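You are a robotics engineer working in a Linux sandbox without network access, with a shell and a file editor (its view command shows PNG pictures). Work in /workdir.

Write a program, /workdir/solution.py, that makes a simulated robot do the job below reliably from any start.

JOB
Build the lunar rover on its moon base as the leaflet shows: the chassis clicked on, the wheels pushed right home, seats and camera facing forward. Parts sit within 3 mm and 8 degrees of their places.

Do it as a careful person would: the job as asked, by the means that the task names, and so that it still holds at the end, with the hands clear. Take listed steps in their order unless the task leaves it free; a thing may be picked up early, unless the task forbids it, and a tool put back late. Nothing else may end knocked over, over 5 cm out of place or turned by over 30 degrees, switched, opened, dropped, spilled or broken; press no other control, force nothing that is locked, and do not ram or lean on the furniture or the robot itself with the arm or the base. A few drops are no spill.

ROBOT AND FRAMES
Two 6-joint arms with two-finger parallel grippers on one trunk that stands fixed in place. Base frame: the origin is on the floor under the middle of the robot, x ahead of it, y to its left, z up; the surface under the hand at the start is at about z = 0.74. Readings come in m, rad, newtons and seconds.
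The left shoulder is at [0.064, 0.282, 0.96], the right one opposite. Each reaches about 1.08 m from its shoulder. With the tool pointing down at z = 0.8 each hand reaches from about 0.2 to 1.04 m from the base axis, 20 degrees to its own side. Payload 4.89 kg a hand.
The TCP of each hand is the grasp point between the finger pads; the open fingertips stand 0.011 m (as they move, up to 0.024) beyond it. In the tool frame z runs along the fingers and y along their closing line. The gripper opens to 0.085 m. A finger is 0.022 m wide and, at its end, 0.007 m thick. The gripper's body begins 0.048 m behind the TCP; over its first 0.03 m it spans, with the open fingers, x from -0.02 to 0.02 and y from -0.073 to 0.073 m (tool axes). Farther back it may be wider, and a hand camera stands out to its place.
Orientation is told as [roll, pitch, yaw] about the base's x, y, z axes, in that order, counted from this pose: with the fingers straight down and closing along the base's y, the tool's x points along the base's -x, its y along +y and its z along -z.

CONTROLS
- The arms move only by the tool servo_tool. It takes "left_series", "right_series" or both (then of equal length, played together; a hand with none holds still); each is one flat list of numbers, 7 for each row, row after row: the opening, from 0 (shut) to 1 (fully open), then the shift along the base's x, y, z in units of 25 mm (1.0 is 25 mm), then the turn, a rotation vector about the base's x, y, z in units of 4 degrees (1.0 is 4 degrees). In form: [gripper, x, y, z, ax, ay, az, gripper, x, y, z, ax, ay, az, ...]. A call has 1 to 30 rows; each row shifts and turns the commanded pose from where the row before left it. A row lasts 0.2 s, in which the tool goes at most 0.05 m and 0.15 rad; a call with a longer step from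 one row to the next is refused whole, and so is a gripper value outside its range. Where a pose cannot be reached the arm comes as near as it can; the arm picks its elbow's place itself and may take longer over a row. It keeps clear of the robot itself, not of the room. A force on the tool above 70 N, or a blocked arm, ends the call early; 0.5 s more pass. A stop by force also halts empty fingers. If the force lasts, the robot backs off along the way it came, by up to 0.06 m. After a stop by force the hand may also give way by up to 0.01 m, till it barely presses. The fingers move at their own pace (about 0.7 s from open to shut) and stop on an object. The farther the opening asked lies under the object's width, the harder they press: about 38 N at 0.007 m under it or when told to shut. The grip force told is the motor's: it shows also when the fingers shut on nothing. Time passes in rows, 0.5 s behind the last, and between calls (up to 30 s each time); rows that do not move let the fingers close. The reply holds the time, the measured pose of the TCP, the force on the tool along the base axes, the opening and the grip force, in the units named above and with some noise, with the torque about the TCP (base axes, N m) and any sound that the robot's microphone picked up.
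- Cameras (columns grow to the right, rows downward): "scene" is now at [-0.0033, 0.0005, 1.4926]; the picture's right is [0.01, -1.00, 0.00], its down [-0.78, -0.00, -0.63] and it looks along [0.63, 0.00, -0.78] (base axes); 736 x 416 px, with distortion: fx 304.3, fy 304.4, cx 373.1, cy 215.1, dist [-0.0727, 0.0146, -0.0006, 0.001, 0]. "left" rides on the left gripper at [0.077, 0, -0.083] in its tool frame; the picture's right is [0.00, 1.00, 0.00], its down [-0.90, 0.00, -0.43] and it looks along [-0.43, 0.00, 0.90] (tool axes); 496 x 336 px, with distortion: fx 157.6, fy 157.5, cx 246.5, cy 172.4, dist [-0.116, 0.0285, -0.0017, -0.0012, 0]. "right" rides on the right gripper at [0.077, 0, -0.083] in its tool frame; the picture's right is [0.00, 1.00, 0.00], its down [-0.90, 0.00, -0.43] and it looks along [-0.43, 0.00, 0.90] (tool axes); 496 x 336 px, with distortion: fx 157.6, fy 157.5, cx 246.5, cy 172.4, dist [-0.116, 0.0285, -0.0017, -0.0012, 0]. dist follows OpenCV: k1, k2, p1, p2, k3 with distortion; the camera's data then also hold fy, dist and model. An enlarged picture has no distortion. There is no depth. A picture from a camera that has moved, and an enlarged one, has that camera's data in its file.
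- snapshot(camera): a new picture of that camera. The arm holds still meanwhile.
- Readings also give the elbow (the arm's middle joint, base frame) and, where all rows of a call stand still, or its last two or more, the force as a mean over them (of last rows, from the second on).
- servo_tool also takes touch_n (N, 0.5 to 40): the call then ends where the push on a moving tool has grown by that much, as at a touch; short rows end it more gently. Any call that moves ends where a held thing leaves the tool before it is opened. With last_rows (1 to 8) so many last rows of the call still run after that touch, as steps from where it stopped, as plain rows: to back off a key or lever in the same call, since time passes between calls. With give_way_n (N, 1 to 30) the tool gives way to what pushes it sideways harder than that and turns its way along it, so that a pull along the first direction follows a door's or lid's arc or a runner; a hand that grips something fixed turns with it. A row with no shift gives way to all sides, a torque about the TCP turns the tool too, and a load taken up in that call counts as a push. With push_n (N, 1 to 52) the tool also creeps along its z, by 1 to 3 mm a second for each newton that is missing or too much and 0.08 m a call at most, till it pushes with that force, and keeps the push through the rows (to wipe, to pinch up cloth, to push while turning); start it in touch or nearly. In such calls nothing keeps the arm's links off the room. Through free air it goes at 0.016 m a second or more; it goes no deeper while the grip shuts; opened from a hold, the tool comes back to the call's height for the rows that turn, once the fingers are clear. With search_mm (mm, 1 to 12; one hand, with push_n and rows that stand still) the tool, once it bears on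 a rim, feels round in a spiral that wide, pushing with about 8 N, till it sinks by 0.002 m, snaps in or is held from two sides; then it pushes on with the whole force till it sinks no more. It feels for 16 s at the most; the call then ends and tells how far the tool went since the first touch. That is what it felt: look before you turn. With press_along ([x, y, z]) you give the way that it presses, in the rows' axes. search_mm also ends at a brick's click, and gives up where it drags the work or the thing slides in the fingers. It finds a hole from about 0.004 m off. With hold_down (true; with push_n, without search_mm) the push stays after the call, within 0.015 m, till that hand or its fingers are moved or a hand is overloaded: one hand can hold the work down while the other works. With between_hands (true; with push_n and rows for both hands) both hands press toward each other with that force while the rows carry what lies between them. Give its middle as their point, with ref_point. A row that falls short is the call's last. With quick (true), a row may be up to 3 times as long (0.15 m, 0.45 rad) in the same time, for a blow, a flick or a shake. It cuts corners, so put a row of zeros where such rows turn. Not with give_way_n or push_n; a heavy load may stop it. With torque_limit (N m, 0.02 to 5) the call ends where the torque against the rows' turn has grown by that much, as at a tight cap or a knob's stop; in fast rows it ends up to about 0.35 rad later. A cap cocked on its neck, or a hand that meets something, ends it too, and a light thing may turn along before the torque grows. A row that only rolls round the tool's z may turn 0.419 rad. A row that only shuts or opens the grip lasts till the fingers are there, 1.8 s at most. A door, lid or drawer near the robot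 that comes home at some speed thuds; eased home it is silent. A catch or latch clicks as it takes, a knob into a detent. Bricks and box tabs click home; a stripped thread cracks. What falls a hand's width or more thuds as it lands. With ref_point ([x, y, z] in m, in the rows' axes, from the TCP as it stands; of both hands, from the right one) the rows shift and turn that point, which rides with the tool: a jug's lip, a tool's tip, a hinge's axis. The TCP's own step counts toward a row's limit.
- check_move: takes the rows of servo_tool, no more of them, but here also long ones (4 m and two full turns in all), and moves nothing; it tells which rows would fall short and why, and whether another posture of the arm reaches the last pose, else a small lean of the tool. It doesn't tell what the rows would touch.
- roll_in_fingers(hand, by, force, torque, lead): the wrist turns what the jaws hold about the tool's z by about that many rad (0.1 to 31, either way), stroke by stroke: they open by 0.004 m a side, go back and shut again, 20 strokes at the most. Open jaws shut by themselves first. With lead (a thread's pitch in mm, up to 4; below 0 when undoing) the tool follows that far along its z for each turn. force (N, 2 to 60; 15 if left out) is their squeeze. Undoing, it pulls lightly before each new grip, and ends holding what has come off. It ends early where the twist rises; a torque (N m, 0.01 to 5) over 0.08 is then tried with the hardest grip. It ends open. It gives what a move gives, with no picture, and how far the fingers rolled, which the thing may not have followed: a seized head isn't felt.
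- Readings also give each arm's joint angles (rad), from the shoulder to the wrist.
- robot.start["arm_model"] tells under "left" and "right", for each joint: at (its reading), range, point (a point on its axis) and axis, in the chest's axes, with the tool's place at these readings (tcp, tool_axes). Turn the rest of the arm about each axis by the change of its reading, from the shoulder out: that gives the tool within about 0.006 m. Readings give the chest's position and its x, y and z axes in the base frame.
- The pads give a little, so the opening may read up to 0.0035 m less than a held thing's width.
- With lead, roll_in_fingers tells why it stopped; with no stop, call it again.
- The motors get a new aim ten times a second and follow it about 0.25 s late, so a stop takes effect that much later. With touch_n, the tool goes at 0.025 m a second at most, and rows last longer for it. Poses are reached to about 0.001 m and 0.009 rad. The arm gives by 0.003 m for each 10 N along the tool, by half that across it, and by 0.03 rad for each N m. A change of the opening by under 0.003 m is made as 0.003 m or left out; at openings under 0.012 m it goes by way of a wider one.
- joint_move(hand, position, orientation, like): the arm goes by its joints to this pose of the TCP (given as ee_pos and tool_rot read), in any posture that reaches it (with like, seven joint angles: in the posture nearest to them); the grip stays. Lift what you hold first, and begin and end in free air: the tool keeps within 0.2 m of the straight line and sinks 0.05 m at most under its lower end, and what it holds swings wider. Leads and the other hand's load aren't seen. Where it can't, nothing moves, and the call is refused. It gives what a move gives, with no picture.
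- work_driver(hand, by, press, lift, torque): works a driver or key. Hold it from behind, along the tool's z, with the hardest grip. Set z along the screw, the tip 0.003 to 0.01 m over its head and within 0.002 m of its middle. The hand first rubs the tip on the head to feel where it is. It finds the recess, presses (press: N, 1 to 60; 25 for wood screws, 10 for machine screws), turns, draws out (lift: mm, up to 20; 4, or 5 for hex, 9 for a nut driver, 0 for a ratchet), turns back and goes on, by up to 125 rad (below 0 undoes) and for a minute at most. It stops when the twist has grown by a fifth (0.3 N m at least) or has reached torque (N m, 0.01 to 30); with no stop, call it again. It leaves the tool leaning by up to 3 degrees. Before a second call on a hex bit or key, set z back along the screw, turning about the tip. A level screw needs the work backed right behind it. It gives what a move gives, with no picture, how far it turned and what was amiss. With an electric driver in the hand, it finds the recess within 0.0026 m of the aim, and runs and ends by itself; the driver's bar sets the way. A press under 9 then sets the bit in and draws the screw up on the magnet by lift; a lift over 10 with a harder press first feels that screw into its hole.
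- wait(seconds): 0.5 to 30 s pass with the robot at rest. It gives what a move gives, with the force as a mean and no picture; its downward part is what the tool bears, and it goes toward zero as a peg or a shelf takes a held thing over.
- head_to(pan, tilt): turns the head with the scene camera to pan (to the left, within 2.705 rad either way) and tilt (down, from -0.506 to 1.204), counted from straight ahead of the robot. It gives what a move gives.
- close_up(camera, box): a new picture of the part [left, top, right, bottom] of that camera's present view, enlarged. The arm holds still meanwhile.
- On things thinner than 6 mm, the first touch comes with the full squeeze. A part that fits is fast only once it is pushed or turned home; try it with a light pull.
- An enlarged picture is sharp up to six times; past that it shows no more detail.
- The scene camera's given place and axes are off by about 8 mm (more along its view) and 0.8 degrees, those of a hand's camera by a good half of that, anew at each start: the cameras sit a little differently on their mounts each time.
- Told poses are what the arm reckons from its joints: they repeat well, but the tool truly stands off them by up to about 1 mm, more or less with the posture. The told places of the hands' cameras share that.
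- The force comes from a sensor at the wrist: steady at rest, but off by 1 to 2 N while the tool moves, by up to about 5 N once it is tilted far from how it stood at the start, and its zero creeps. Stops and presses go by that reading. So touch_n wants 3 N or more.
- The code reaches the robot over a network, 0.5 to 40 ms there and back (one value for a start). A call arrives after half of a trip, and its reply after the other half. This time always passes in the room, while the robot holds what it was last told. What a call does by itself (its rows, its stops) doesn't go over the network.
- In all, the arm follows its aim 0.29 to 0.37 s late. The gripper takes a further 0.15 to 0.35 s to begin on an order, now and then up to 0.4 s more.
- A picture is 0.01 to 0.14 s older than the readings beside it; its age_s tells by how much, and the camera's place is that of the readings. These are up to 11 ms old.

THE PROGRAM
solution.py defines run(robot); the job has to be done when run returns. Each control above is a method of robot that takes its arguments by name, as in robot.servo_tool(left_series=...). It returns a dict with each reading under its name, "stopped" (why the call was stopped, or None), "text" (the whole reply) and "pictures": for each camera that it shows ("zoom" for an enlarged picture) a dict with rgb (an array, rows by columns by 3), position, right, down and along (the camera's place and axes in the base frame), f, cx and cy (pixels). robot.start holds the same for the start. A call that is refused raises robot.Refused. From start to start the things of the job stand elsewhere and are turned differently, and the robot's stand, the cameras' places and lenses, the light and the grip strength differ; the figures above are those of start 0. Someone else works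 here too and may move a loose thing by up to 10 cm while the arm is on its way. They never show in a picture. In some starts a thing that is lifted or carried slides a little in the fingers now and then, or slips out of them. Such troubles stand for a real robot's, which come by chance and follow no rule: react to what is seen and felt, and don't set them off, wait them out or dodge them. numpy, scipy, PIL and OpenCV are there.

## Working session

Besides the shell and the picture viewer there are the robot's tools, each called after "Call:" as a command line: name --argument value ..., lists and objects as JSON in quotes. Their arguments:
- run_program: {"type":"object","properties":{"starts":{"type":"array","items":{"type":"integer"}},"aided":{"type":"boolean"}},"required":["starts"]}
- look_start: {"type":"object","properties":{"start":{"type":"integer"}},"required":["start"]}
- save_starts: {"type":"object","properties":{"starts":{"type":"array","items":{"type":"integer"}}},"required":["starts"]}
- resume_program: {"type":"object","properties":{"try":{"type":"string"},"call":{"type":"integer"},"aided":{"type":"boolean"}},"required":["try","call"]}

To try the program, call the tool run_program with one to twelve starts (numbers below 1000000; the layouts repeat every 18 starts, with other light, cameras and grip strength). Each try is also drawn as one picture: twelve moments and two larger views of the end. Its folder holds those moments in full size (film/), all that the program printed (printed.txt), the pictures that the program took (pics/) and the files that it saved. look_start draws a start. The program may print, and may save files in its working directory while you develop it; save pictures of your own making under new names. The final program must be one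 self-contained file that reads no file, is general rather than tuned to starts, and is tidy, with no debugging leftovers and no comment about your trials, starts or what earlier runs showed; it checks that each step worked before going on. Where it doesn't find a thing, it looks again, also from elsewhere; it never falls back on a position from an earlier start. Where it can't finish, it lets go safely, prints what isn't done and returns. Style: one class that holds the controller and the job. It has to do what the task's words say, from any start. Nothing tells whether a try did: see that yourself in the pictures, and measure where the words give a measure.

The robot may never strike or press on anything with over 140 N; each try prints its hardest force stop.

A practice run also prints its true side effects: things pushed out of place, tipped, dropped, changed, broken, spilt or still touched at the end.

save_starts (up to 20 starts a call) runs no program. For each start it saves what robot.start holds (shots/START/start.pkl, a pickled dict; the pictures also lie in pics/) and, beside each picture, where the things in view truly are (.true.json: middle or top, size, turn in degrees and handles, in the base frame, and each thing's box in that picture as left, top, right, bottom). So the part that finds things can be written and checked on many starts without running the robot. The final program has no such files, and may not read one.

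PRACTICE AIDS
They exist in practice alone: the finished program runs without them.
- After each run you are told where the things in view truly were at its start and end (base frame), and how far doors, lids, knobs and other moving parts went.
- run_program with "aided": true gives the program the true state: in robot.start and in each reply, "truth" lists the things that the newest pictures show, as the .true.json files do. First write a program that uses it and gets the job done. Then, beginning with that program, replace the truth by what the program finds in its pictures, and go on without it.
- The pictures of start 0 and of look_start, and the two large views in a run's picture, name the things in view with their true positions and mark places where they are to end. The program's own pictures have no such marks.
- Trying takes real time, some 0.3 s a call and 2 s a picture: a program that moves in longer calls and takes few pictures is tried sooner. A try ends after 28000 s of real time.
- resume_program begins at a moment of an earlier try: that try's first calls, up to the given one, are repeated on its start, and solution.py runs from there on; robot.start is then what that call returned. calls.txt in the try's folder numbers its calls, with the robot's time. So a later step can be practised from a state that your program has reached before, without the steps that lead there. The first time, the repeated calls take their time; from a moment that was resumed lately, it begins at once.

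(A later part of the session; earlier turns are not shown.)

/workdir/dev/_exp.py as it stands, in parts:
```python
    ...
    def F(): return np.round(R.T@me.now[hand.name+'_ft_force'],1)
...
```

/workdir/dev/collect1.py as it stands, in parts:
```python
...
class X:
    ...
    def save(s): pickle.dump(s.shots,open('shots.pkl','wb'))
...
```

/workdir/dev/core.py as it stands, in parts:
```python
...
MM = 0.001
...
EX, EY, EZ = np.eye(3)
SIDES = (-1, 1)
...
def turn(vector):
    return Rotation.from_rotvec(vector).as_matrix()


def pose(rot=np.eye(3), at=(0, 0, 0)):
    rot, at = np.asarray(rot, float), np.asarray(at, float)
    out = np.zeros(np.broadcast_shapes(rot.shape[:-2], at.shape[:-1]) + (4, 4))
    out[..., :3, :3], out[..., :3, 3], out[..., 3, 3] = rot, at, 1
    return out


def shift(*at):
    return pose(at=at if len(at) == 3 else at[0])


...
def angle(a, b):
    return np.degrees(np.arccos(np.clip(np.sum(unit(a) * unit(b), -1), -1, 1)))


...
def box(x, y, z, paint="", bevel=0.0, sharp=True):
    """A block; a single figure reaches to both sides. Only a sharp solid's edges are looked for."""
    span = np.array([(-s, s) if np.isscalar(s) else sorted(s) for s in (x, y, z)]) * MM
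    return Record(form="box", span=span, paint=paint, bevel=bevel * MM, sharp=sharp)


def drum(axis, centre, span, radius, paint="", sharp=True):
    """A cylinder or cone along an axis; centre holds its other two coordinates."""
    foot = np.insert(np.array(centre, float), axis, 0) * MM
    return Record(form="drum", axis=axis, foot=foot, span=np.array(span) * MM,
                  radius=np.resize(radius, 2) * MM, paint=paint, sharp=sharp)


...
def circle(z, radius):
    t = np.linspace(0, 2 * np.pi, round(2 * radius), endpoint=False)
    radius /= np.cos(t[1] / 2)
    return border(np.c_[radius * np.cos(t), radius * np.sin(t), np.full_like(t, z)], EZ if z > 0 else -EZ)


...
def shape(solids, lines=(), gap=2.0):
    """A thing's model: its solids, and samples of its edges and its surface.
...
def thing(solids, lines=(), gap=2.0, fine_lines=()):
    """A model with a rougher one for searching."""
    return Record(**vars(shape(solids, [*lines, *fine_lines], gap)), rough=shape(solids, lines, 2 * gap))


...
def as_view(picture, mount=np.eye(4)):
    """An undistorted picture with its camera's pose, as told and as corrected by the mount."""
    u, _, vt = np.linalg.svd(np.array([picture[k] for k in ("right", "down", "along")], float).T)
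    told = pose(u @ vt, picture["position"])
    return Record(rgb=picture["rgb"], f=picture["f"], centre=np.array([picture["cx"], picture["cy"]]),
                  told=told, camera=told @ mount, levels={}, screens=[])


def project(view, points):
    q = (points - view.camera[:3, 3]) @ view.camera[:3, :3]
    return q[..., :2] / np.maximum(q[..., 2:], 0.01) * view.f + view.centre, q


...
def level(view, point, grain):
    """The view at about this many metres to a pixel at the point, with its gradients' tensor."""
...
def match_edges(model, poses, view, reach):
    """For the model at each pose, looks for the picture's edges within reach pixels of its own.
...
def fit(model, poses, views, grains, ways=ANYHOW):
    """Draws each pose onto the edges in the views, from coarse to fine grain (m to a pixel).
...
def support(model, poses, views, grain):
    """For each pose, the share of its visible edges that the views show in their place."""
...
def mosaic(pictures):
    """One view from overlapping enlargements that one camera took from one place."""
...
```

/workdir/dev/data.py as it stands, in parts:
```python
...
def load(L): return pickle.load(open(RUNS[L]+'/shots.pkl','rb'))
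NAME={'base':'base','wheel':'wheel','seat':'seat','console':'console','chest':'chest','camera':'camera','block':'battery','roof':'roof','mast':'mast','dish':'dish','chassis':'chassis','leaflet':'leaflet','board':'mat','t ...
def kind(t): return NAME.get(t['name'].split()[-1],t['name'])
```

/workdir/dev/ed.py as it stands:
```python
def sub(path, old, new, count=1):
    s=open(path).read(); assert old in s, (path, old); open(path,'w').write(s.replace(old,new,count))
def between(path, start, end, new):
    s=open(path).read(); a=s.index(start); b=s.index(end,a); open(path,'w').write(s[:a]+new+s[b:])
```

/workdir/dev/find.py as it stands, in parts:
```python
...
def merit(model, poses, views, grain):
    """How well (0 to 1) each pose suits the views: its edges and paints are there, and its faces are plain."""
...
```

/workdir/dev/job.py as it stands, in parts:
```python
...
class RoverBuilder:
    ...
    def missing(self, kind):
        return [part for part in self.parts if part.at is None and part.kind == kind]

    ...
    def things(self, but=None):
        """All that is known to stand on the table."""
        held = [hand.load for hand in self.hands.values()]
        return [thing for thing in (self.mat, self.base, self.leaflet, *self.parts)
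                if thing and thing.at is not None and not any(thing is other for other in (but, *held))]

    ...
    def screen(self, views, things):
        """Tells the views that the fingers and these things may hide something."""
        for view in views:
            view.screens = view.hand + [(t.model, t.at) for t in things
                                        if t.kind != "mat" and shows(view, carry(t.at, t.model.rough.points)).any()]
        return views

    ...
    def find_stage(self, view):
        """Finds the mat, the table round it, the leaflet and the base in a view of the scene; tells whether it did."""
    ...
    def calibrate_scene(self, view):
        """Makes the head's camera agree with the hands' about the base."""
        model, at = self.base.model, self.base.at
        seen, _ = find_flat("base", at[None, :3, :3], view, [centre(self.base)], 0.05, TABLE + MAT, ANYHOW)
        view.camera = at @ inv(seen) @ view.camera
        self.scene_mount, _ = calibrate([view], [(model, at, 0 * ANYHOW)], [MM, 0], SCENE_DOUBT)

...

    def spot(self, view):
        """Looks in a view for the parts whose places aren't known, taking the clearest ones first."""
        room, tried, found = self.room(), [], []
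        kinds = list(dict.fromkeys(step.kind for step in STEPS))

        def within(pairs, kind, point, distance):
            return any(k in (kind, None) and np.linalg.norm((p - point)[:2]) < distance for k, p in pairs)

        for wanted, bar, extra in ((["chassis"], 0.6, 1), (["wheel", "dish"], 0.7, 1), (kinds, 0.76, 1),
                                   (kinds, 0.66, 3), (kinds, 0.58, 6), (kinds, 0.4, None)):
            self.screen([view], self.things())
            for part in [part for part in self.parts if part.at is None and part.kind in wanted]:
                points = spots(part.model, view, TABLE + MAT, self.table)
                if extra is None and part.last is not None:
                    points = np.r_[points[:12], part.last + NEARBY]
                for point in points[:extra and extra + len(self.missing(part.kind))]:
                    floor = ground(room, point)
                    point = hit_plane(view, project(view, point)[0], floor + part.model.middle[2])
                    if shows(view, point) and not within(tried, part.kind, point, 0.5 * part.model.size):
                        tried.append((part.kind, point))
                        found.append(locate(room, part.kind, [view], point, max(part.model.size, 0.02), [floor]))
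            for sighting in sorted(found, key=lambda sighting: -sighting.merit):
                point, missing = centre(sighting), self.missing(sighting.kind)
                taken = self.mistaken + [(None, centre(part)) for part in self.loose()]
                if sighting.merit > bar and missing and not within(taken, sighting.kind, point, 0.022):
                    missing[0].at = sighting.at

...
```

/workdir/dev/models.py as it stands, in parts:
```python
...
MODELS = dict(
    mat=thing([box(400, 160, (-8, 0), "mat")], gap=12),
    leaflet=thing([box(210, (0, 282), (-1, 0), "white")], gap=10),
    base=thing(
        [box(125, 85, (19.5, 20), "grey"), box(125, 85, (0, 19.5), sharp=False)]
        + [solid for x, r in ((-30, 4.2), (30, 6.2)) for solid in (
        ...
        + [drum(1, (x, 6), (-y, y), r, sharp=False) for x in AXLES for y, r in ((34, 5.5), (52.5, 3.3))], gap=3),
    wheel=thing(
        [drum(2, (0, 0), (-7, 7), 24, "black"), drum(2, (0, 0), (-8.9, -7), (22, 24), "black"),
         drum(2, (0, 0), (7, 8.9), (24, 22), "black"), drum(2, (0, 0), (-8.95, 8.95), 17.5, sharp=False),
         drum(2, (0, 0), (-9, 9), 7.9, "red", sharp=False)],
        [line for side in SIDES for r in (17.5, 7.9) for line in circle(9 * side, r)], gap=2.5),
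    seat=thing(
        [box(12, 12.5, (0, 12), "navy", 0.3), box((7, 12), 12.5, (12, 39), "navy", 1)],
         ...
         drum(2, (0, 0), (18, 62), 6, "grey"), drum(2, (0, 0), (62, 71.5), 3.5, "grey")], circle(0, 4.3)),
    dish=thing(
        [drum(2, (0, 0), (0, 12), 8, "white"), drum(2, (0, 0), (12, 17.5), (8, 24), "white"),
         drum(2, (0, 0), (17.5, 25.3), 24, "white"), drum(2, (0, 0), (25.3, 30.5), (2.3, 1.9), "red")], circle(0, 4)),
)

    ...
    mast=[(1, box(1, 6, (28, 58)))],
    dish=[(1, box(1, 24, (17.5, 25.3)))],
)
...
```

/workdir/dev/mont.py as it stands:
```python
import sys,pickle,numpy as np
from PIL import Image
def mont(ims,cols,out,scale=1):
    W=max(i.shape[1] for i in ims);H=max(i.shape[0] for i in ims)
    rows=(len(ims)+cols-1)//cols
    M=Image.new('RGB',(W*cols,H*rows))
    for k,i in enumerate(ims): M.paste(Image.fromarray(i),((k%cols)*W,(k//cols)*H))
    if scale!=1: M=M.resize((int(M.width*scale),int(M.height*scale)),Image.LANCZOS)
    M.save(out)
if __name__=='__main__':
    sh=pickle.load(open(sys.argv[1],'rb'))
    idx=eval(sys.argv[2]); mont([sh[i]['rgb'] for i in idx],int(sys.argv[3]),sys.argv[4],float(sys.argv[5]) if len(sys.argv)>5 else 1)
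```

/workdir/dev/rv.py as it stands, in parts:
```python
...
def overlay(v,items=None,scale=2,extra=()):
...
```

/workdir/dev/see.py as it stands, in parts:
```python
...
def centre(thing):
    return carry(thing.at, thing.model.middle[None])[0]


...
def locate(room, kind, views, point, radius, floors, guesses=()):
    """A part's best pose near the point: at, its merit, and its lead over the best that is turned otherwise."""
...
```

```bash
cd /workdir/dev; cat t5.py data.py calib0.py t7.py; ls /tmp/*.pkl | tr '\n' ' '; cat ../runs/019_start0/pics/$(ls ../runs/019_start0/pics | grep json | sed -n 6p)
```

```text
from t2 import *
def rough(k,v,p,mat):
    m=MODELS[k]; floor=.748 if near(mat,0)(p[None])[0] else .740
    P=search(m,TURNS[k],v,p,m.size,floor,24); P=fit(m.rough,P,[v],[m.grain],np.array([1,1,.1,.3,.3,1])); s=merit(m,P,[v],m.grain*.6)
    P=fit(m,P[np.argsort(-s)[:4]],[v],[m.grain*.6],np.array([1,1,.1,1,1,1])); s=merit(m,P,[v],m.grain*.5)+.04*(P[:,2,2]>.9)*(k!='wheel')
    return s.max(),k,P[s.argmax()]
for L in map(int,sys.argv[1:]) if sys.argv[1:] else range(18):
    t0=time.time()
    pic,tr=pickle.load(open(f'/tmp/mosaic{L}.pkl','rb')); mount,mat,found=pickle.load(open(f'/tmp/scene{L}.pkl','rb')); v=as_view(pic,mount)
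    if mat[0,1]<0: mat=mat@pose(turn(np.pi*EZ))
    e=table_edge(v,mat); region=carry(mat,np.array([(x,y,-.008) for x in(-.56,.56) for y in(-e+.003,.33)]))
    M=MODELS['leaflet']; turns=postures([EZ],3,360)[75:106]@turn(np.radians(70)*EX)
    P=np.concatenate([search(M,turns,v,np.array([mat[0,3]+.27,y,.873]),.15,.74,3) for y in(-.2,0,.2)])
    P=fit(M,P,[v],[M.grain,.002],LEVEL); lf=P[merit(M,P,[v],.002).argmax()]
    v.screens=[(MODELS['base'],found[0][1]),(M,lf)]
    left=dict(COUNT); got=[]; res=[]; tried={k:[] for k in COUNT}; line=f'{L} e{e:.3f} '
    for kinds,bar,extra in((['chassis'],.5,1),(['wheel','dish'],.7,1),(COUNT,.78,1),(COUNT,.68,3),(COUNT,.5,6)):
        for k in kinds:
            if not left[k]: continue
            for p in spots(MODELS[k],v,.748,region)[:left[k]+extra]:
                if all(np.linalg.norm(p-q)>.5*MODELS[k].size for q in tried[k]):
                    tried[k].append(p); res.append(rough(k,v,p,mat))
        for s,k,P in sorted(res,key=lambda a:-a[0]):
            m=MODELS[k]; c=carry(P,m.middle[None])[0]
            if s<bar or not left[k] or any(np.linalg.norm((c-g)[:2])<.8*m.size+.008 for g in got): continue
            left[k]-=1; got.append(c); t=min([t for t in tr if kind(t)==k],key=lambda t:np.linalg.norm(t['centre']-c)); d=np.linalg.norm(t['centre']-c)*1e3
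            tilt=angle(P[:3,2],EZ); v.screens.append((m,P))
            if d>7 or s<.66 or abs(tilt-t['tilt'])>12: line+=f"{k} {s:.2f} {d:.0f}{'!!' if d>12 else ''}{'' if abs(tilt-t['tilt'])<12 else '(T%d/%d)'%(tilt,t['tilt'])} "
    print(line,{k:n for k,n in left.items() if n},len(res),round(time.time()-t0),flush=True)
    pickle.dump((mat,[(next(k for k in MODELS if MODELS[k] is m),P) for m,P in v.screens]),open(f'/tmp/found{L}.pkl','wb'))
import pickle,glob,numpy as np
np.set_printoptions(precision=2,suppress=True,linewidth=190)
RUNS=sorted([d for p in('013','014','015') for d in glob.glob(f'/workdir/runs/{p}_start*')],key=lambda d:int(d.split('start')[-1])%18)
def load(L): return pickle.load(open(RUNS[L]+'/shots.pkl','rb'))
NAME={'base':'base','wheel':'wheel','seat':'seat','console':'console','chest':'chest','camera':'camera','block':'battery','roof':'roof','mast':'mast','dish':'dish','chassis':'chassis','leaflet':'leaflet','board':'mat','t-shirt':'shirt'}
def kind(t): return NAME.get(t['name'].split()[-1],t['name'])
from core import *; from data import *
import time
base=shape([box((-125,125),(-85,85),(0,20),'g')]+[d for x,r in[(-30,4.2),(30,6.2)] for d in[drum(2,(x,0),(20,40),9,'g'),drum(2,(x,0),(40,47),r,'g'),drum(2,(x,0),(47,48),(r,r-1),'g')]],gap=4,clear_from=19)
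out={}
for L in range(18):
    sh=load(L); t=sh[0]['truth'][0]; assert kind(t)=='base'
    T0=pose(turn([0,0,np.radians(t['yaw'])]),np.array(t['centre'])-[0,0,.024])
    for h in('left','right'):
        V=[as_view(s) for s in sh if s['cam']==h and s['tag'] in('base',)]
        t0=time.time()
        m,(T,)=calibrate(V,[(base,T0,np.array([1,1,1,0,0,1]))],[3e-3,1.5e-3,0],np.array([.003,.003,.006,.008,.008,.008]))
        m2,(T2,)=calibrate(V,[(base,pose(T[:3,:3],[*T[:2,3],.748]),np.array([1,1,0,0,0,1]))],[1.5e-3,0],np.array([.003,.003,.006,.008,.008,.008]))
        out[L,h]=m2
        print(L,h[0],round((T[2,3]-T0[2,3])*1e3,1),support(base,T2,V,0),end='; ')
pickle.dump(out,open('/tmp/mounts.pkl','wb'))
from t2 import *
M=pickle.load(open('/tmp/mounts.pkl','rb'))
def floor(mat,p,margin=0): return np.where(near(mat,margin)(p.reshape(-1,3)),.748,.740).reshape(p.shape[:-1])
def unrest(m,P,mat):
    p=carry(P,m.rough.points)
    sunk=(floor(mat,p,-.003)-p[...,2]).max(1); afloat=(p[...,2]-floor(mat,p,.003)).min(1)
    return np.clip(np.maximum(sunk,afloat)/MM-1.5,0,4)*.03
def apart(k,A,B):
    if k=='wheel': return 90-abs(90-angle(A[...,:3,2],B[:3,2]))
    z=angle(A[...,:3,2],B[:3,2])
    if k in('mast','dish'): return z
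    x=angle(A[...,:3,0],B[:3,0])
    return np.maximum(z,np.minimum(x,180-x) if k in('chest','battery','roof') else x)
def locate(k,V,p,mat):
    m=MODELS[k]; fl=float(floor(mat,p,0))
    P=np.concatenate([search(m,TURNS[k],v,p,.02,fl-.002,40) for v in V])
    P=fit(m.rough,P,V,[1.6*m.grain,m.grain]); s=merit(m,P,V,m.grain*.7)
    def best(P,s,n):
        out=[]
        for i in np.argsort(-s):
            if all(apart(k,P[i],P[j])>10 or np.linalg.norm((P[i]-P[j])[:3,3])>.002 for j in out): out.append(i)
            if len(out)==n: break
        return P[out],s[out]
    P,s=best(P,s,10)
    P=fit(m,P,V,[m.grain*.7,.0005]); s=merit(m,P,V,.0005)-unrest(m,P,mat)
    P,s=best(P,s,10); other=s[apart(k,P,P[0])>30]
    return P[0],s[0],s[0]-other.max(initial=0)
if __name__=='__main__':
  out={}
  for L in map(int,sys.argv[1:]):
    sh=load(L); tr=sh[0]['truth']; mat,found=pickle.load(open(f'/tmp/found{L}.pkl','rb')); line=f'{L} '; t0=time.time()
    for i,t in enumerate(tr):
        k=kind(t); S=[s for s in sh if s['tag'].endswith(f':{i}')]
        if not S or not any(u['name']==t['name'] and np.linalg.norm(np.subtract(u['centre'],t['centre']))<.003 for u in S[1]['truth']): continue
        V=[as_view(s,M[L,s['cam']]) for s in S[:2]]; m=MODELS[k]
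        c=min([carry(P,m.middle[None])[0] for n,P in found if n==k],key=lambda c:np.linalg.norm(c-t['centre']))
        P,s,gap=locate(k,V,c,mat); out[L,i]=(k,P,s,gap)
        from col import MID
        d=(carry(P,np.array([MID[k]])*MM)[0]-t['centre'])*1e3; tilt=angle(P[:3,2],EZ)
        e=apart(k,P,truepose(t)) if t['tilt']<1 or k=='wheel' else abs(tilt-t['tilt'])
        if s<.7 or gap<.06 or e>2.5 or np.abs(d).max()>1.5: line+=f"| {k} {s:.2f} g{gap:.2f} d{np.round(d,1)} e{e:.0f} T{t['tilt']} "
    print(line,round(time.time()-t0),flush=True)
    pickle.dump({k:v for k,v in out.items() if k[0]==L},open(f'/tmp/loc{L}.pkl','wb'))
/tmp/col.pkl /tmp/found0.pkl /tmp/found1.pkl /tmp/found10.pkl /tmp/found11.pkl /tmp/found12.pkl /tmp/found13.pkl /tmp/found14.pkl /tmp/found15.pkl /tmp/found16.pkl /tmp/found17.pkl /tmp/found2.pkl /tmp/found3.pkl /tmp/found4.pkl /tmp/found5.pkl /tmp/found6.pkl /tmp/found7.pkl /tmp/found8.pkl /tmp/found9.pkl /tmp/loc0.pkl /tmp/loc1.pkl /tmp/loc10.pkl /tmp/loc11.pkl /tmp/loc12.pkl /tmp/loc13.pkl /tmp/loc14.pkl /tmp/loc15.pkl /tmp/loc16.pkl /tmp/loc17.pkl /tmp/loc2.pkl /tmp/loc3.pkl /tmp/loc4.pkl /tmp/loc5.pkl /tmp/loc6.pkl /tmp/loc7.pkl /tmp/loc8.pkl /tmp/loc9.pkl /tmp/mosaic0.pkl /tmp/mosaic1.pkl /tmp/mosaic10.pkl /tmp/mosaic11.pkl /tmp/mosaic12.pkl /tmp/mosaic13.pkl /tmp/mosaic14.pkl /tmp/mosaic15.pkl /tmp/mosaic16.pkl /tmp/mosaic17.pkl /tmp/mosaic2.pkl /tmp/mosaic3.pkl /tmp/mosaic4.pkl /tmp/mosaic5.pkl /tmp/mosaic6.pkl /tmp/mosaic7.pkl /tmp/mosaic8.pkl /tmp/mosaic9.pkl /tmp/mounts.pkl /tmp/scal0.pkl /tmp/scal1.pkl /tmp/scal10.pkl /tmp/scal11.pkl /tmp/scal12.pkl /tmp/scal13.pkl /tmp/scal14.pkl /tmp/scal15.pkl /tmp/scal16.pkl /tmp/scal17.pkl /tmp/scal2.pkl /tmp/scal3.pkl /tmp/scal4.pkl /tmp/scal5.pkl /tmp/scal6.pkl /tmp/scal7.pkl /tmp/scal8.pkl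 /tmp/scal9.pkl /tmp/scene0.pkl /tmp/scene1.pkl /tmp/scene10.pkl /tmp/scene11.pkl /tmp/scene12.pkl /tmp/scene13.pkl /tmp/scene14.pkl /tmp/scene15.pkl /tmp/scene16.pkl /tmp/scene17.pkl /tmp/scene2.pkl /tmp/scene3.pkl /tmp/scene4.pkl /tmp/scene5.pkl /tmp/scene6.pkl /tmp/scene7.pkl /tmp/scene8.pkl /tmp/scene9.pkl {"position": [-0.0052, -0.0001, 1.4903], "right": [-0.0013, -1.0, 0.0], "down": [-0.7949, 0.001, -0.6067], "along": [0.6067, -0.0008, -0.7949], "f": 1643.0, "cx": 60.5, "cy": 550.5, "age_s": 0.028}
```

```bash
cd /workdir/dev; cat > scenes.py <<'EOF'
"""collect scene mosaics (+ calibrated mount, truth) of real runs and of the 18-layout dataset -> /tmp/sc/NAME.pkl"""
from job import *
import pickle,glob,json,os,sys
from PIL import Image
from data import kind
os.makedirs('/tmp/sc',exist_ok=True)
class Fake:
    def __init__(s): s.start=pickle.load(open('/workdir/shots/0/start.pkl','rb'))
def builder(): return RoverBuilder(Fake())
def store(name,pic,tr,base=None):
    me=builder(); v=as_view(pic); v.hand=[]
    assert me.find_stage(v),name
    if base is None:
        t=next(t for t in tr if kind(t)=='base'); base=pose(turn([0,0,np.radians(t['yaw'])]),np.array(t['centre'])-[0,0,.024])
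    me.base.at=base; me.calibrate_scene(v)
    pickle.dump((pic,me.scene_mount,base,tr),open(f'/tmp/sc/{name}.pkl','wb')); print(name,end=' ',flush=True)
if __name__=='__main__':
    for L in range(18):
        if not os.path.exists(f'/tmp/sc/L{L}.pkl'): store(f'L{L}',*pickle.load(open(f'/tmp/mosaic{L}.pkl','rb')))
    for d in sorted(glob.glob('/workdir/runs/0*')):
        n=os.path.basename(d)
        if int(n[:3])<18 or n[:3] in('020','021') or os.path.exists(f'/tmp/sc/{n}.pkl') or not os.path.exists(d+'/views.pkl'): continue
        V=pickle.load(open(d+'/views.pkl','rb'))
        tiles=[dict(json.load(open(j)),rgb=np.array(Image.open(j[:-4]+'png').convert('RGB'))) for j in sorted(glob.glob(d+'/pics/*_zoom.json'))[:12]]
        v=next(v for v in V if len(v['things'])>5)
        tr={}
        for u in V[:12]:
            for t in u['truth'] or []: tr.setdefault((t['name'],*np.round(np.array(t['centre'][:2])*50)),t)
        L=int(n.split('start')[1])%18
        store(n,mosaic(tiles),pickle.load(open(f'/tmp/mosaic{L}.pkl','rb'))[1],next(a for k,a,_ in v['things'] if k=='base'))
EOF
python scenes.py; cat > ts.py <<'EOF'
from scenes import *
import job,time
np.set_printoptions(precision=2,suppress=True,linewidth=200)
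def go(name,verbose=False):
    pic,mount,base,tr=pickle.load(open(f'/tmp/sc/{name}.pkl','rb'))
    me=builder(); me.base=Record(kind='base',model=MODELS['base'],at=base); me.scene_mount=mount
    v=as_view(pic,mount); v.hand=[]; me.find_stage(v); F=[]
    def loc(*a,**k): F.append(locate(*a,**k)); return F[-1]
    job.locate=loc; t0=time.time(); me.spot(v); line=f'{name} {len(F)} {time.time()-t0:.0f}s '
    for p in me.parts:
        if p.at is None: line+=f'[{p.kind} MISSING] '; continue
        c=centre(p); t=min([t for t in tr if kind(t)==p.kind],key=lambda t:np.linalg.norm(t['centre']-c)); d=np.linalg.norm(t['centre']-c)*1e3
        s=next((f for f in F if f.at is p.at),None); s=s.merit if s else 0
        riv=max([(f.merit,f.kind) for f in F if f.kind!=p.kind and np.linalg.norm((centre(f)-c)[:2])<.022],default=(0,''))
        if d>12 or s<.66 or riv[0]>s-.05: line+=f"{p.kind} {s:.2f}{'!!%.0f'%d if d>12 else ''}{f'({riv[1]} {riv[0]:.2f})' if riv[0]>s-.05 else ''} "
    print(line,flush=True)
    if verbose:
        for f in F:
            c=centre(f); t=min(tr,key=lambda t:np.linalg.norm(t['centre']-c)); print(f'   {f.kind} {f.merit:.2f} T{angle(f.at[:3,2],EZ):.0f} on {kind(t)} {np.linalg.norm(t["centre"]-c)*1e3:.0f}') if f.merit>.55 and np.linalg.norm(t['centre']-c)<.04 else 0
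    return me,v,F
if __name__=='__main__':
    for n in sys.argv[1:]: go(n,len(sys.argv)==2)
EOF
python ts.py 019_start0
```

```text
L0 L1 L2 L3 L4 L5 L6 L7 L8 L9 L10 L11 L12 L13 L14 L15 L16 L17 018_start0 018_start1 018_start3 019_start0 019_start2 019_start3 019_start4 019_start5 019_start6 019_start0 57 34s seat 0.78!!703 roof 0.50!!260 mast 0.67!!12 
   chassis 0.79 T1 on chassis 4
   chassis 0.79 T1 on chassis 4
   wheel 0.71 T89 on wheel 2
   wheel 0.68 T89 on wheel 3
   wheel 0.69 T90 on wheel 2
   wheel 0.66 T90 on wheel 2
   dish 0.95 T0 on dish 3
   seat 0.78 T15 on roof 22
   seat 0.85 T1 on seat 2
   seat 0.76 T0 on seat 3
   chest 0.79 T14 on chest 4
   camera 0.77 T2 on camera 3
   battery 0.89 T0 on battery 2
   roof 0.64 T22 on roof 13
   roof 0.63 T172 on roof 7
   mast 0.67 T1 on mast 12
   console 0.75 T1 on console 3
   console 0.58 T87 on roof 16
```

```bash
cd /workdir/dev; cat > t18.py <<'EOF'
from ts import *
from mont import mont
name=sys.argv[1]; want=sys.argv[2]
pic,mount,base,tr=pickle.load(open(f'/tmp/sc/{name}.pkl','rb')); v=as_view(pic,mount)
ims=[]
for t in tr:
    if kind(t) in want.split(','):
        print(t['name'],t['centre'],t['yaw'],t['tilt'])
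        uv=project(v,np.array(t['centre']))[0].astype(int)
        c=np.ascontiguousarray(v.rgb[max(0,uv[1]-70):uv[1]+70,max(0,uv[0]-90):uv[0]+90]); ims.append(cv2.resize(c,(540,420),interpolation=cv2.INTER_CUBIC))
        if t['tilt']<3:
            m=MODELS[kind(t)]; P=pose(turn([0,0,np.radians(t['yaw'])]),t['centre'])@shift(-m.middle)
            P=fit(m,P,[v],[m.grain,.7*m.grain],np.diag([1,1,.3,.7,.7,1])); print(merit(m,P,[v],.5*MM),support(m,P,[v],.5*MM))
mont(ims,3,'/tmp/o.png')
EOF
python t18.py 019_start0 roof,seat
```

```text
rover seat [0.558, 0.384, 0.767] 127.0 0
[0.82] [0.85]
rover seat [0.497, 0.35, 0.767] -95.0 0
[0.73] [0.8]
solar roof [0.767, -0.307, 0.755] -28.0 0
[0.63] [0.65]
```

View /tmp/o.png

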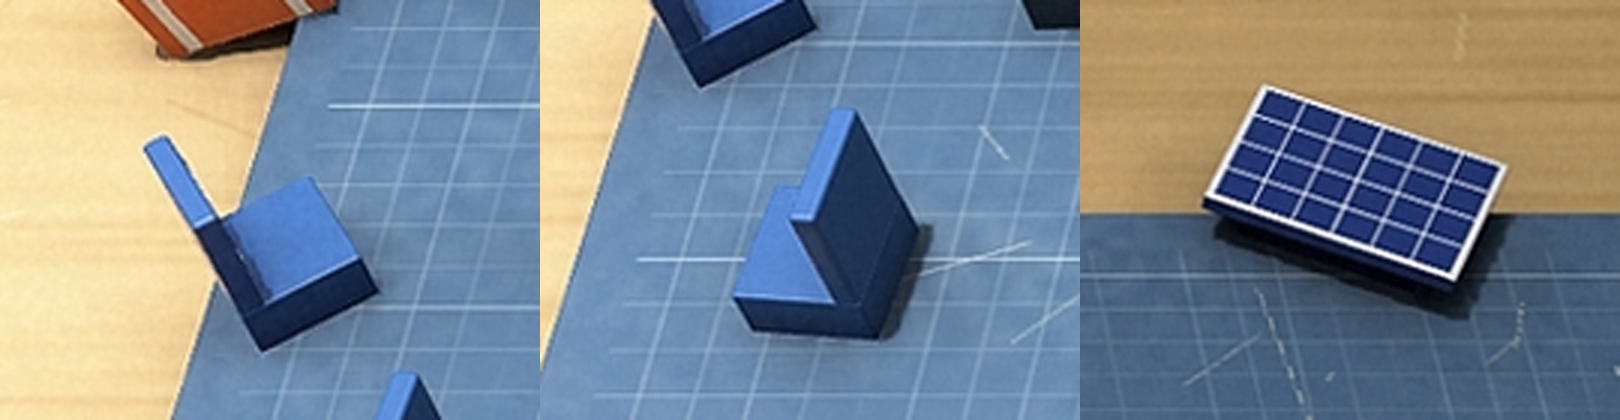

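```bash
cd /workdir/dev; cat > t19.py <<'EOF'
from ts import *
from mont import mont
want=sys.argv[1]; ims=[]; S=[]
for name in sorted(os.listdir('/tmp/sc')):
  pic,mount,base,tr=pickle.load(open(f'/tmp/sc/{name}','rb')); v=as_view(pic,mount)
  for t in tr:
    if kind(t)==want and t['tilt']<3:
        m=MODELS[kind(t)]; P=pose(turn([0,0,np.radians(t['yaw'])]),t['centre'])@shift(-m.middle)
        if want=='wheel': P=P@pose(turn(np.pi/2*EX))
        P=fit(m,np.array([shift(x*MM,y*MM,0)@P for x in(-2,0,2) for y in(-2,0,2)]),[v],[m.grain,.7*m.grain],np.diag([1,1,.3,.7,.7,1])); s=merit(m,P,[v],.5*MM); P=P[[s.argmax()]]; S.append((s.max(),support(m,P,[v],.5*MM)[0]))
        if len(ims)<6:
          uv=project(v,np.array(t['centre']))[0].astype(int); o=uv-[70,50]
          c=cv2.resize(np.ascontiguousarray(v.rgb[o[1]:o[1]+100,o[0]:o[0]+140]),None,fx=4,fy=4,interpolation=cv2.INTER_CUBIC)
          f=match_edges(m,P,level(v,P[0,:3,3],.5*MM),2.0)
          for q,wt,s,mm in zip(f.uv[0],f.weight[0],f.sure[0],f.miss[0]):
            if wt>0: p=((q-o+.5)*4-.5)*16; cv2.circle(c,(int(p[0]),int(p[1])),28,(0,255,0) if s>.5 and abs(mm)<.8 else (255,200,0) if s>.5 and abs(mm)<1.5 else (255,0,255),-1,cv2.LINE_AA,4)
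          ims.append(c)
print(np.array(S).T)
mont(ims,3,'/tmp/o.png')
EOF
python t19.py roof
```

```text
[[0.63 0.63 0.67 0.63 0.71 0.67 0.68 0.85 0.79 0.63 0.69 0.79 0.72 0.56 0.7  0.79 0.64 0.7  0.74 0.63 0.84 0.81 0.7  0.58 0.68]
 [0.65 0.69 0.71 0.65 0.76 0.71 0.71 0.9  0.85 0.65 0.75 0.89 0.78 0.59 0.79 0.86 0.69 0.77 0.79 0.66 0.9  0.88 0.74 0.6  0.71]]
```

View /tmp/o.png

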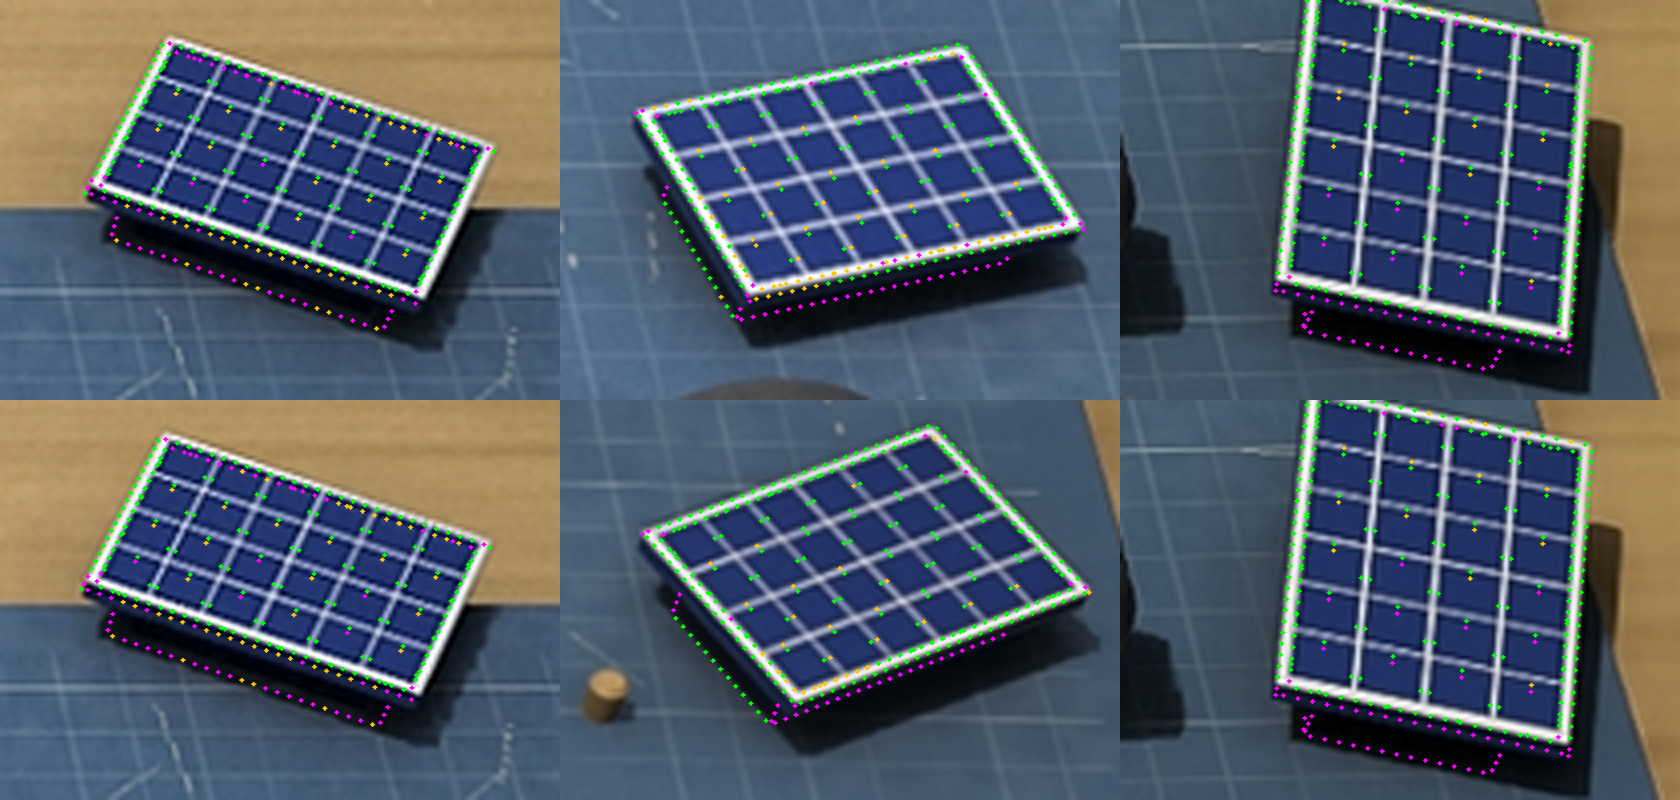

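```bash
cd /workdir/dev; python - <<'EOF'
from rv import *
V={v['call']:v for v in load('019_start6')}
pic=pickle.load(open('/tmp/sc/019_start6.pkl','rb'))[0]
a=cv2.resize(pic['rgb'],None,fx=.62,fy=.62,interpolation=cv2.INTER_AREA)
b=np.hstack([overlay(V[c],scale=1.5) for c in (226,263)])
w=max(a.shape[1],b.shape[1])
from PIL import Image
Image.fromarray(np.vstack([np.pad(x,((0,0),(0,w-x.shape[1]),(0,0))) for x in(a,b)])).save('/tmp/o.png')
EOF
grep -n "#22[4-9]\|#23[0-2]" ../runs/019_start6/log.txt | cut -c1-400; sed -n 224,232p ../runs/019_start6/calls.txt
```

```text
94: 417 #226  realign d[ 0.6 -0.1  0.1] s0.57 err [-0.4  0.7  0.1]
95: 421 #228   contact 5 [ 302.1 -134.7  -21.2] F [ 3.2 -0.8  0.4]
96: 421 #228 SETBACK Setback('the fingers met something on the way to the wheel') sup 0.5687422990590764 ['build', 'take']
224 410.5 s servo_tool
225 413.6 s servo_tool
226 413.6 s close_up
227 416.4 s servo_tool
228 420.2 s servo_tool
229 421.5 s servo_tool
230 426.4 s servo_tool
231 427.5 s servo_tool
232 428.5 s head_to
```

View /tmp/o.png

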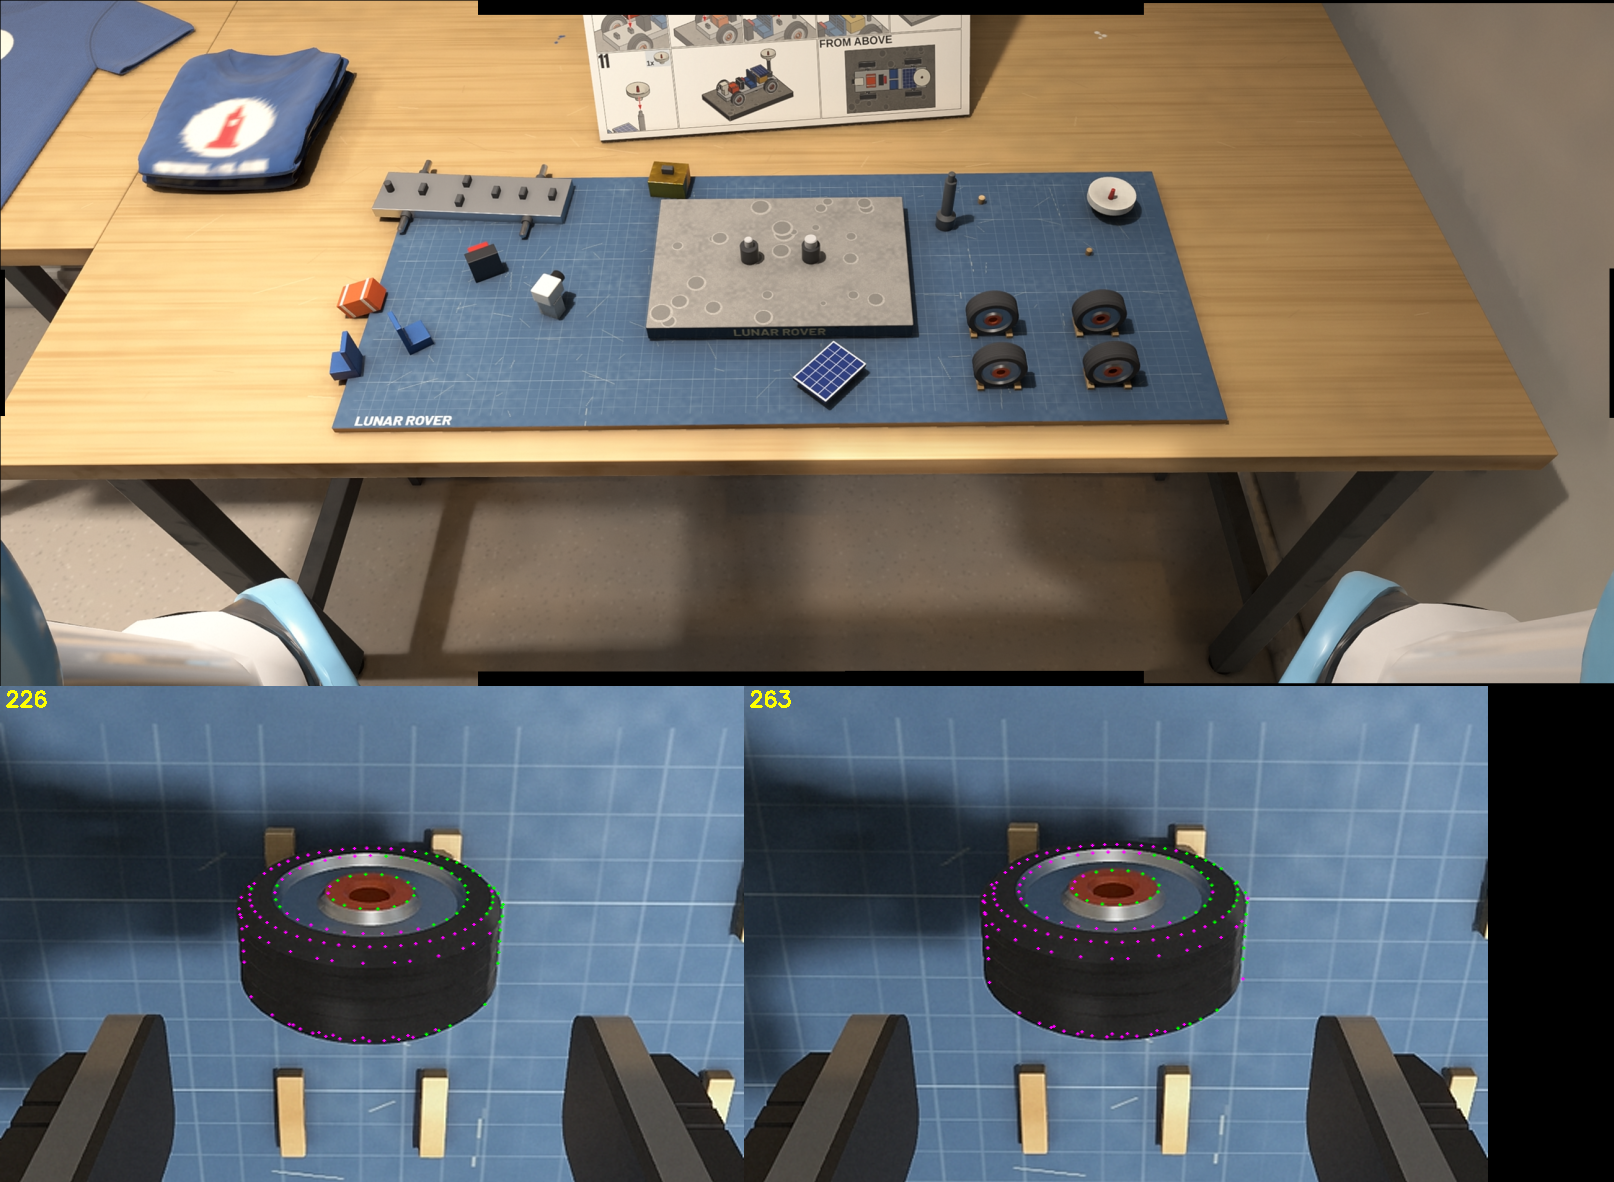

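```bash
cd /workdir/dev; mkdir -p old/v019; cp core.py find.py models.py plan.py see.py job.py debug.py old/v019/; cat > /tmp/e.py <<'EOF'
from ed import *
between('models.py','    wheel=thing(','    seat=thing(','''    wheel=thing(
        [drum(2, (0, 0), (-7, 7), 24, "black"), drum(2, (0, 0), (-9, -7), (22.2, 24), "black"),
         drum(2, (0, 0), (7, 9), (24, 22.2), "black"), drum(2, (0, 0), (-9.05, 9.05), 17.7, sharp=False),
         drum(2, (0, 0), (-9.1, 9.1), 8, "red", sharp=False)],
        [line for side in SIDES for r in (17.7, 8) for line in circle(9.1 * side, r)], gap=2.5),
''')
between('models.py','    dish=thing(',')\n\nAROUND','''    dish=thing(
        [drum(2, (0, 0), (0, 12), 8, "white"), drum(2, (0, 0), (12, 17.2), (8, 24), "white"),
         drum(2, (0, 0), (17.2, 25.7), 24, "white"), drum(2, (0, 0), (25.7, 30.8), (2.3, 1.9), "red")], circle(0, 4)),
''')
sub('models.py','box(1, 24, (17.5, 25.3))','box(1, 24, (17.2, 25.7))')
sub('job.py','''    def spot(self, view):
        """Looks in a view for the parts whose places aren't known, taking the clearest ones first."""''','''    def spot(self, view, needed):
        """Looks in a view for the parts whose places aren't known, the clearest first, and hardest for those needed."""''')
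between('job.py','        for wanted, bar, extra in','            self.screen([view], self.things())','''        for wanted, bar, extra in ((["chassis"], 0.6, 1), (["wheel", "dish"], 0.7, 1), (["roof"], 0.56, 3), (kinds, 0.76, 1),
                                   (kinds, 0.66, 3), (kinds, 0.58, 6), (needed, 0.4, None)):
''')
sub('job.py','if sighting.merit > bar and missing and not within(taken, sighting.kind, point, 0.022):\n                    missing[0].at = sighting.at',
 'if sighting.merit > bar and sighting.kind in wanted and not within(taken, sighting.kind, point, 0.022):\n                    for part in self.missing(sighting.kind)[:1]:\n                        part.at = sighting.at')
sub('job.py','point, missing = centre(sighting), self.missing(sighting.kind)','point = centre(sighting)')
EOF
python /tmp/e.py; sed -i 's/me.spot(v)/me.spot(v,[])/' ts.py; N=($(ls /tmp/sc | sed 's/.pkl//')); (OMP_NUM_THREADS=1 timeout 570 python ts.py ${N[@]:0:14} > /tmp/a.txt 2>&1 & OMP_NUM_THREADS=1 timeout 570 python ts.py ${N[@]:14} > /tmp/b.txt 2>&1; wait); cat /tmp/a.txt /tmp/b.txt
```

```text
Traceback (most recent call last):
  File "/workdir/dev/ts.py", line 22, in <module>
    for n in sys.argv[1:]: go(n,len(sys.argv)==2)
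                           ~~^^^^^^^^^^^^^^^^^^^^
  File "/workdir/dev/ts.py", line 9, in go
    job.locate=loc; t0=time.time(); me.spot(v,[]); line=f'{name} {len(F)} {time.time()-t0:.0f}s '
                                    ~~~~~~~^^^^^^
TypeError: RoverBuilder.spot() takes 2 positional arguments but 3 were given
Traceback (most recent call last):
  File "/workdir/dev/ts.py", line 22, in <module>
    for n in sys.argv[1:]: go(n,len(sys.argv)==2)
                           ~~^^^^^^^^^^^^^^^^^^^^
  File "/workdir/dev/ts.py", line 9, in go
    job.locate=loc; t0=time.time(); me.spot(v,[]); line=f'{name} {len(F)} {time.time()-t0:.0f}s '
                                    ~~~~~~~^^^^^^
TypeError: RoverBuilder.spot() takes 2 positional arguments but 3 were givenTraceback (most recent call last):
  File "/tmp/e.py", line 1, in <module>
    from ed import *
ModuleNotFoundError: No module named 'ed'
```

```bash
cd /workdir/dev; PYTHONPATH=. python /tmp/e.py; cat > tsall.sh <<'EOF'
#!/bin/bash
N=($(ls /tmp/sc | sed 's/.pkl//')); H=$((${#N[@]}/2)); (OMP_NUM_THREADS=1 timeout 570 python ts.py ${N[@]:0:$H} > /tmp/a.txt 2>&1 & OMP_NUM_THREADS=1 timeout 570 python ts.py ${N[@]:$H} > /tmp/b.txt 2>&1; wait); cat /tmp/a.txt /tmp/b.txt
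EOF
chmod +x tsall.sh; ./tsall.sh
```

```text
018_start0 35 18s 
018_start1 46 20s [wheel MISSING] [wheel MISSING] 
018_start3 54 23s wheel 0.66 console 0.64 
019_start0 35 18s roof 0.64!!13 mast 0.67!!12 
019_start2 51 24s 
019_start3 51 23s console 0.64 
019_start4 44 20s wheel 0.58 wheel 0.58 [wheel MISSING] [wheel MISSING] roof 0.64 [mast MISSING] 
019_start5 44 20s wheel 0.62 wheel 0.61 wheel 0.59 
019_start6 50 23s [wheel MISSING] 
L0 45 21s wheel 0.59 wheel 0.58 [wheel MISSING] roof 0.63!!15 
L1 50 22s [wheel MISSING] 
L10 54 27s chest 0.61!!19 
L11 49 21s wheel 0.65 wheel 0.65 wheel 0.65 wheel 0.63 seat 0.58 console 0.60 
L12 48 22s wheel 0.67(console 0.64) mast 0.66 
L13 54 22s [wheel MISSING] [wheel MISSING] [wheel MISSING] [wheel MISSING] battery 0.64 roof 0.60 
L14 37 18s wheel 0.61 
L15 43 22s wheel 0.62 wheel 0.60 
L16 49 23s wheel 0.58 
L17 47 22s wheel 0.63 [wheel MISSING] roof 0.66(console 0.72) 
L2 48 22s wheel 0.66 wheel 0.60 [wheel MISSING] battery 0.66 
L3 44 22s console 0.65 
L4 49 23s wheel 0.64 wheel 0.61 wheel 0.59 [wheel MISSING] seat 0.65 roof 0.62 [mast MISSING] 
L5 46 22s wheel 0.61 [wheel MISSING] [wheel MISSING] 
L6 49 23s [wheel MISSING] 
L7 49 25s [wheel MISSING] console 0.65 roof 0.62 
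L8 52 25s wheel 0.61 [wheel MISSING] battery 0.66(camera 0.61) roof 0.64 
L9 45 23s mast 0.67!!17 
```

```bash
cd /workdir/dev; sed -i 's/if len(ims)<6:/if len(S)%int(sys.argv[2])==1 and len(ims)<9:/' t19.py; python t19.py wheel 11
```

```text
[]Traceback (most recent call last):
  File "/workdir/dev/t19.py", line 19, in <module>
    mont(ims,3,'/tmp/o.png')
    ~~~~^^^^^^^^^^^^^^^^^^^^
  File "/workdir/dev/mont.py", line 4, in mont
    W=max(i.shape[1] for i in ims);H=max(i.shape[0] for i in ims)
ValueError: max() iterable argument is empty
```

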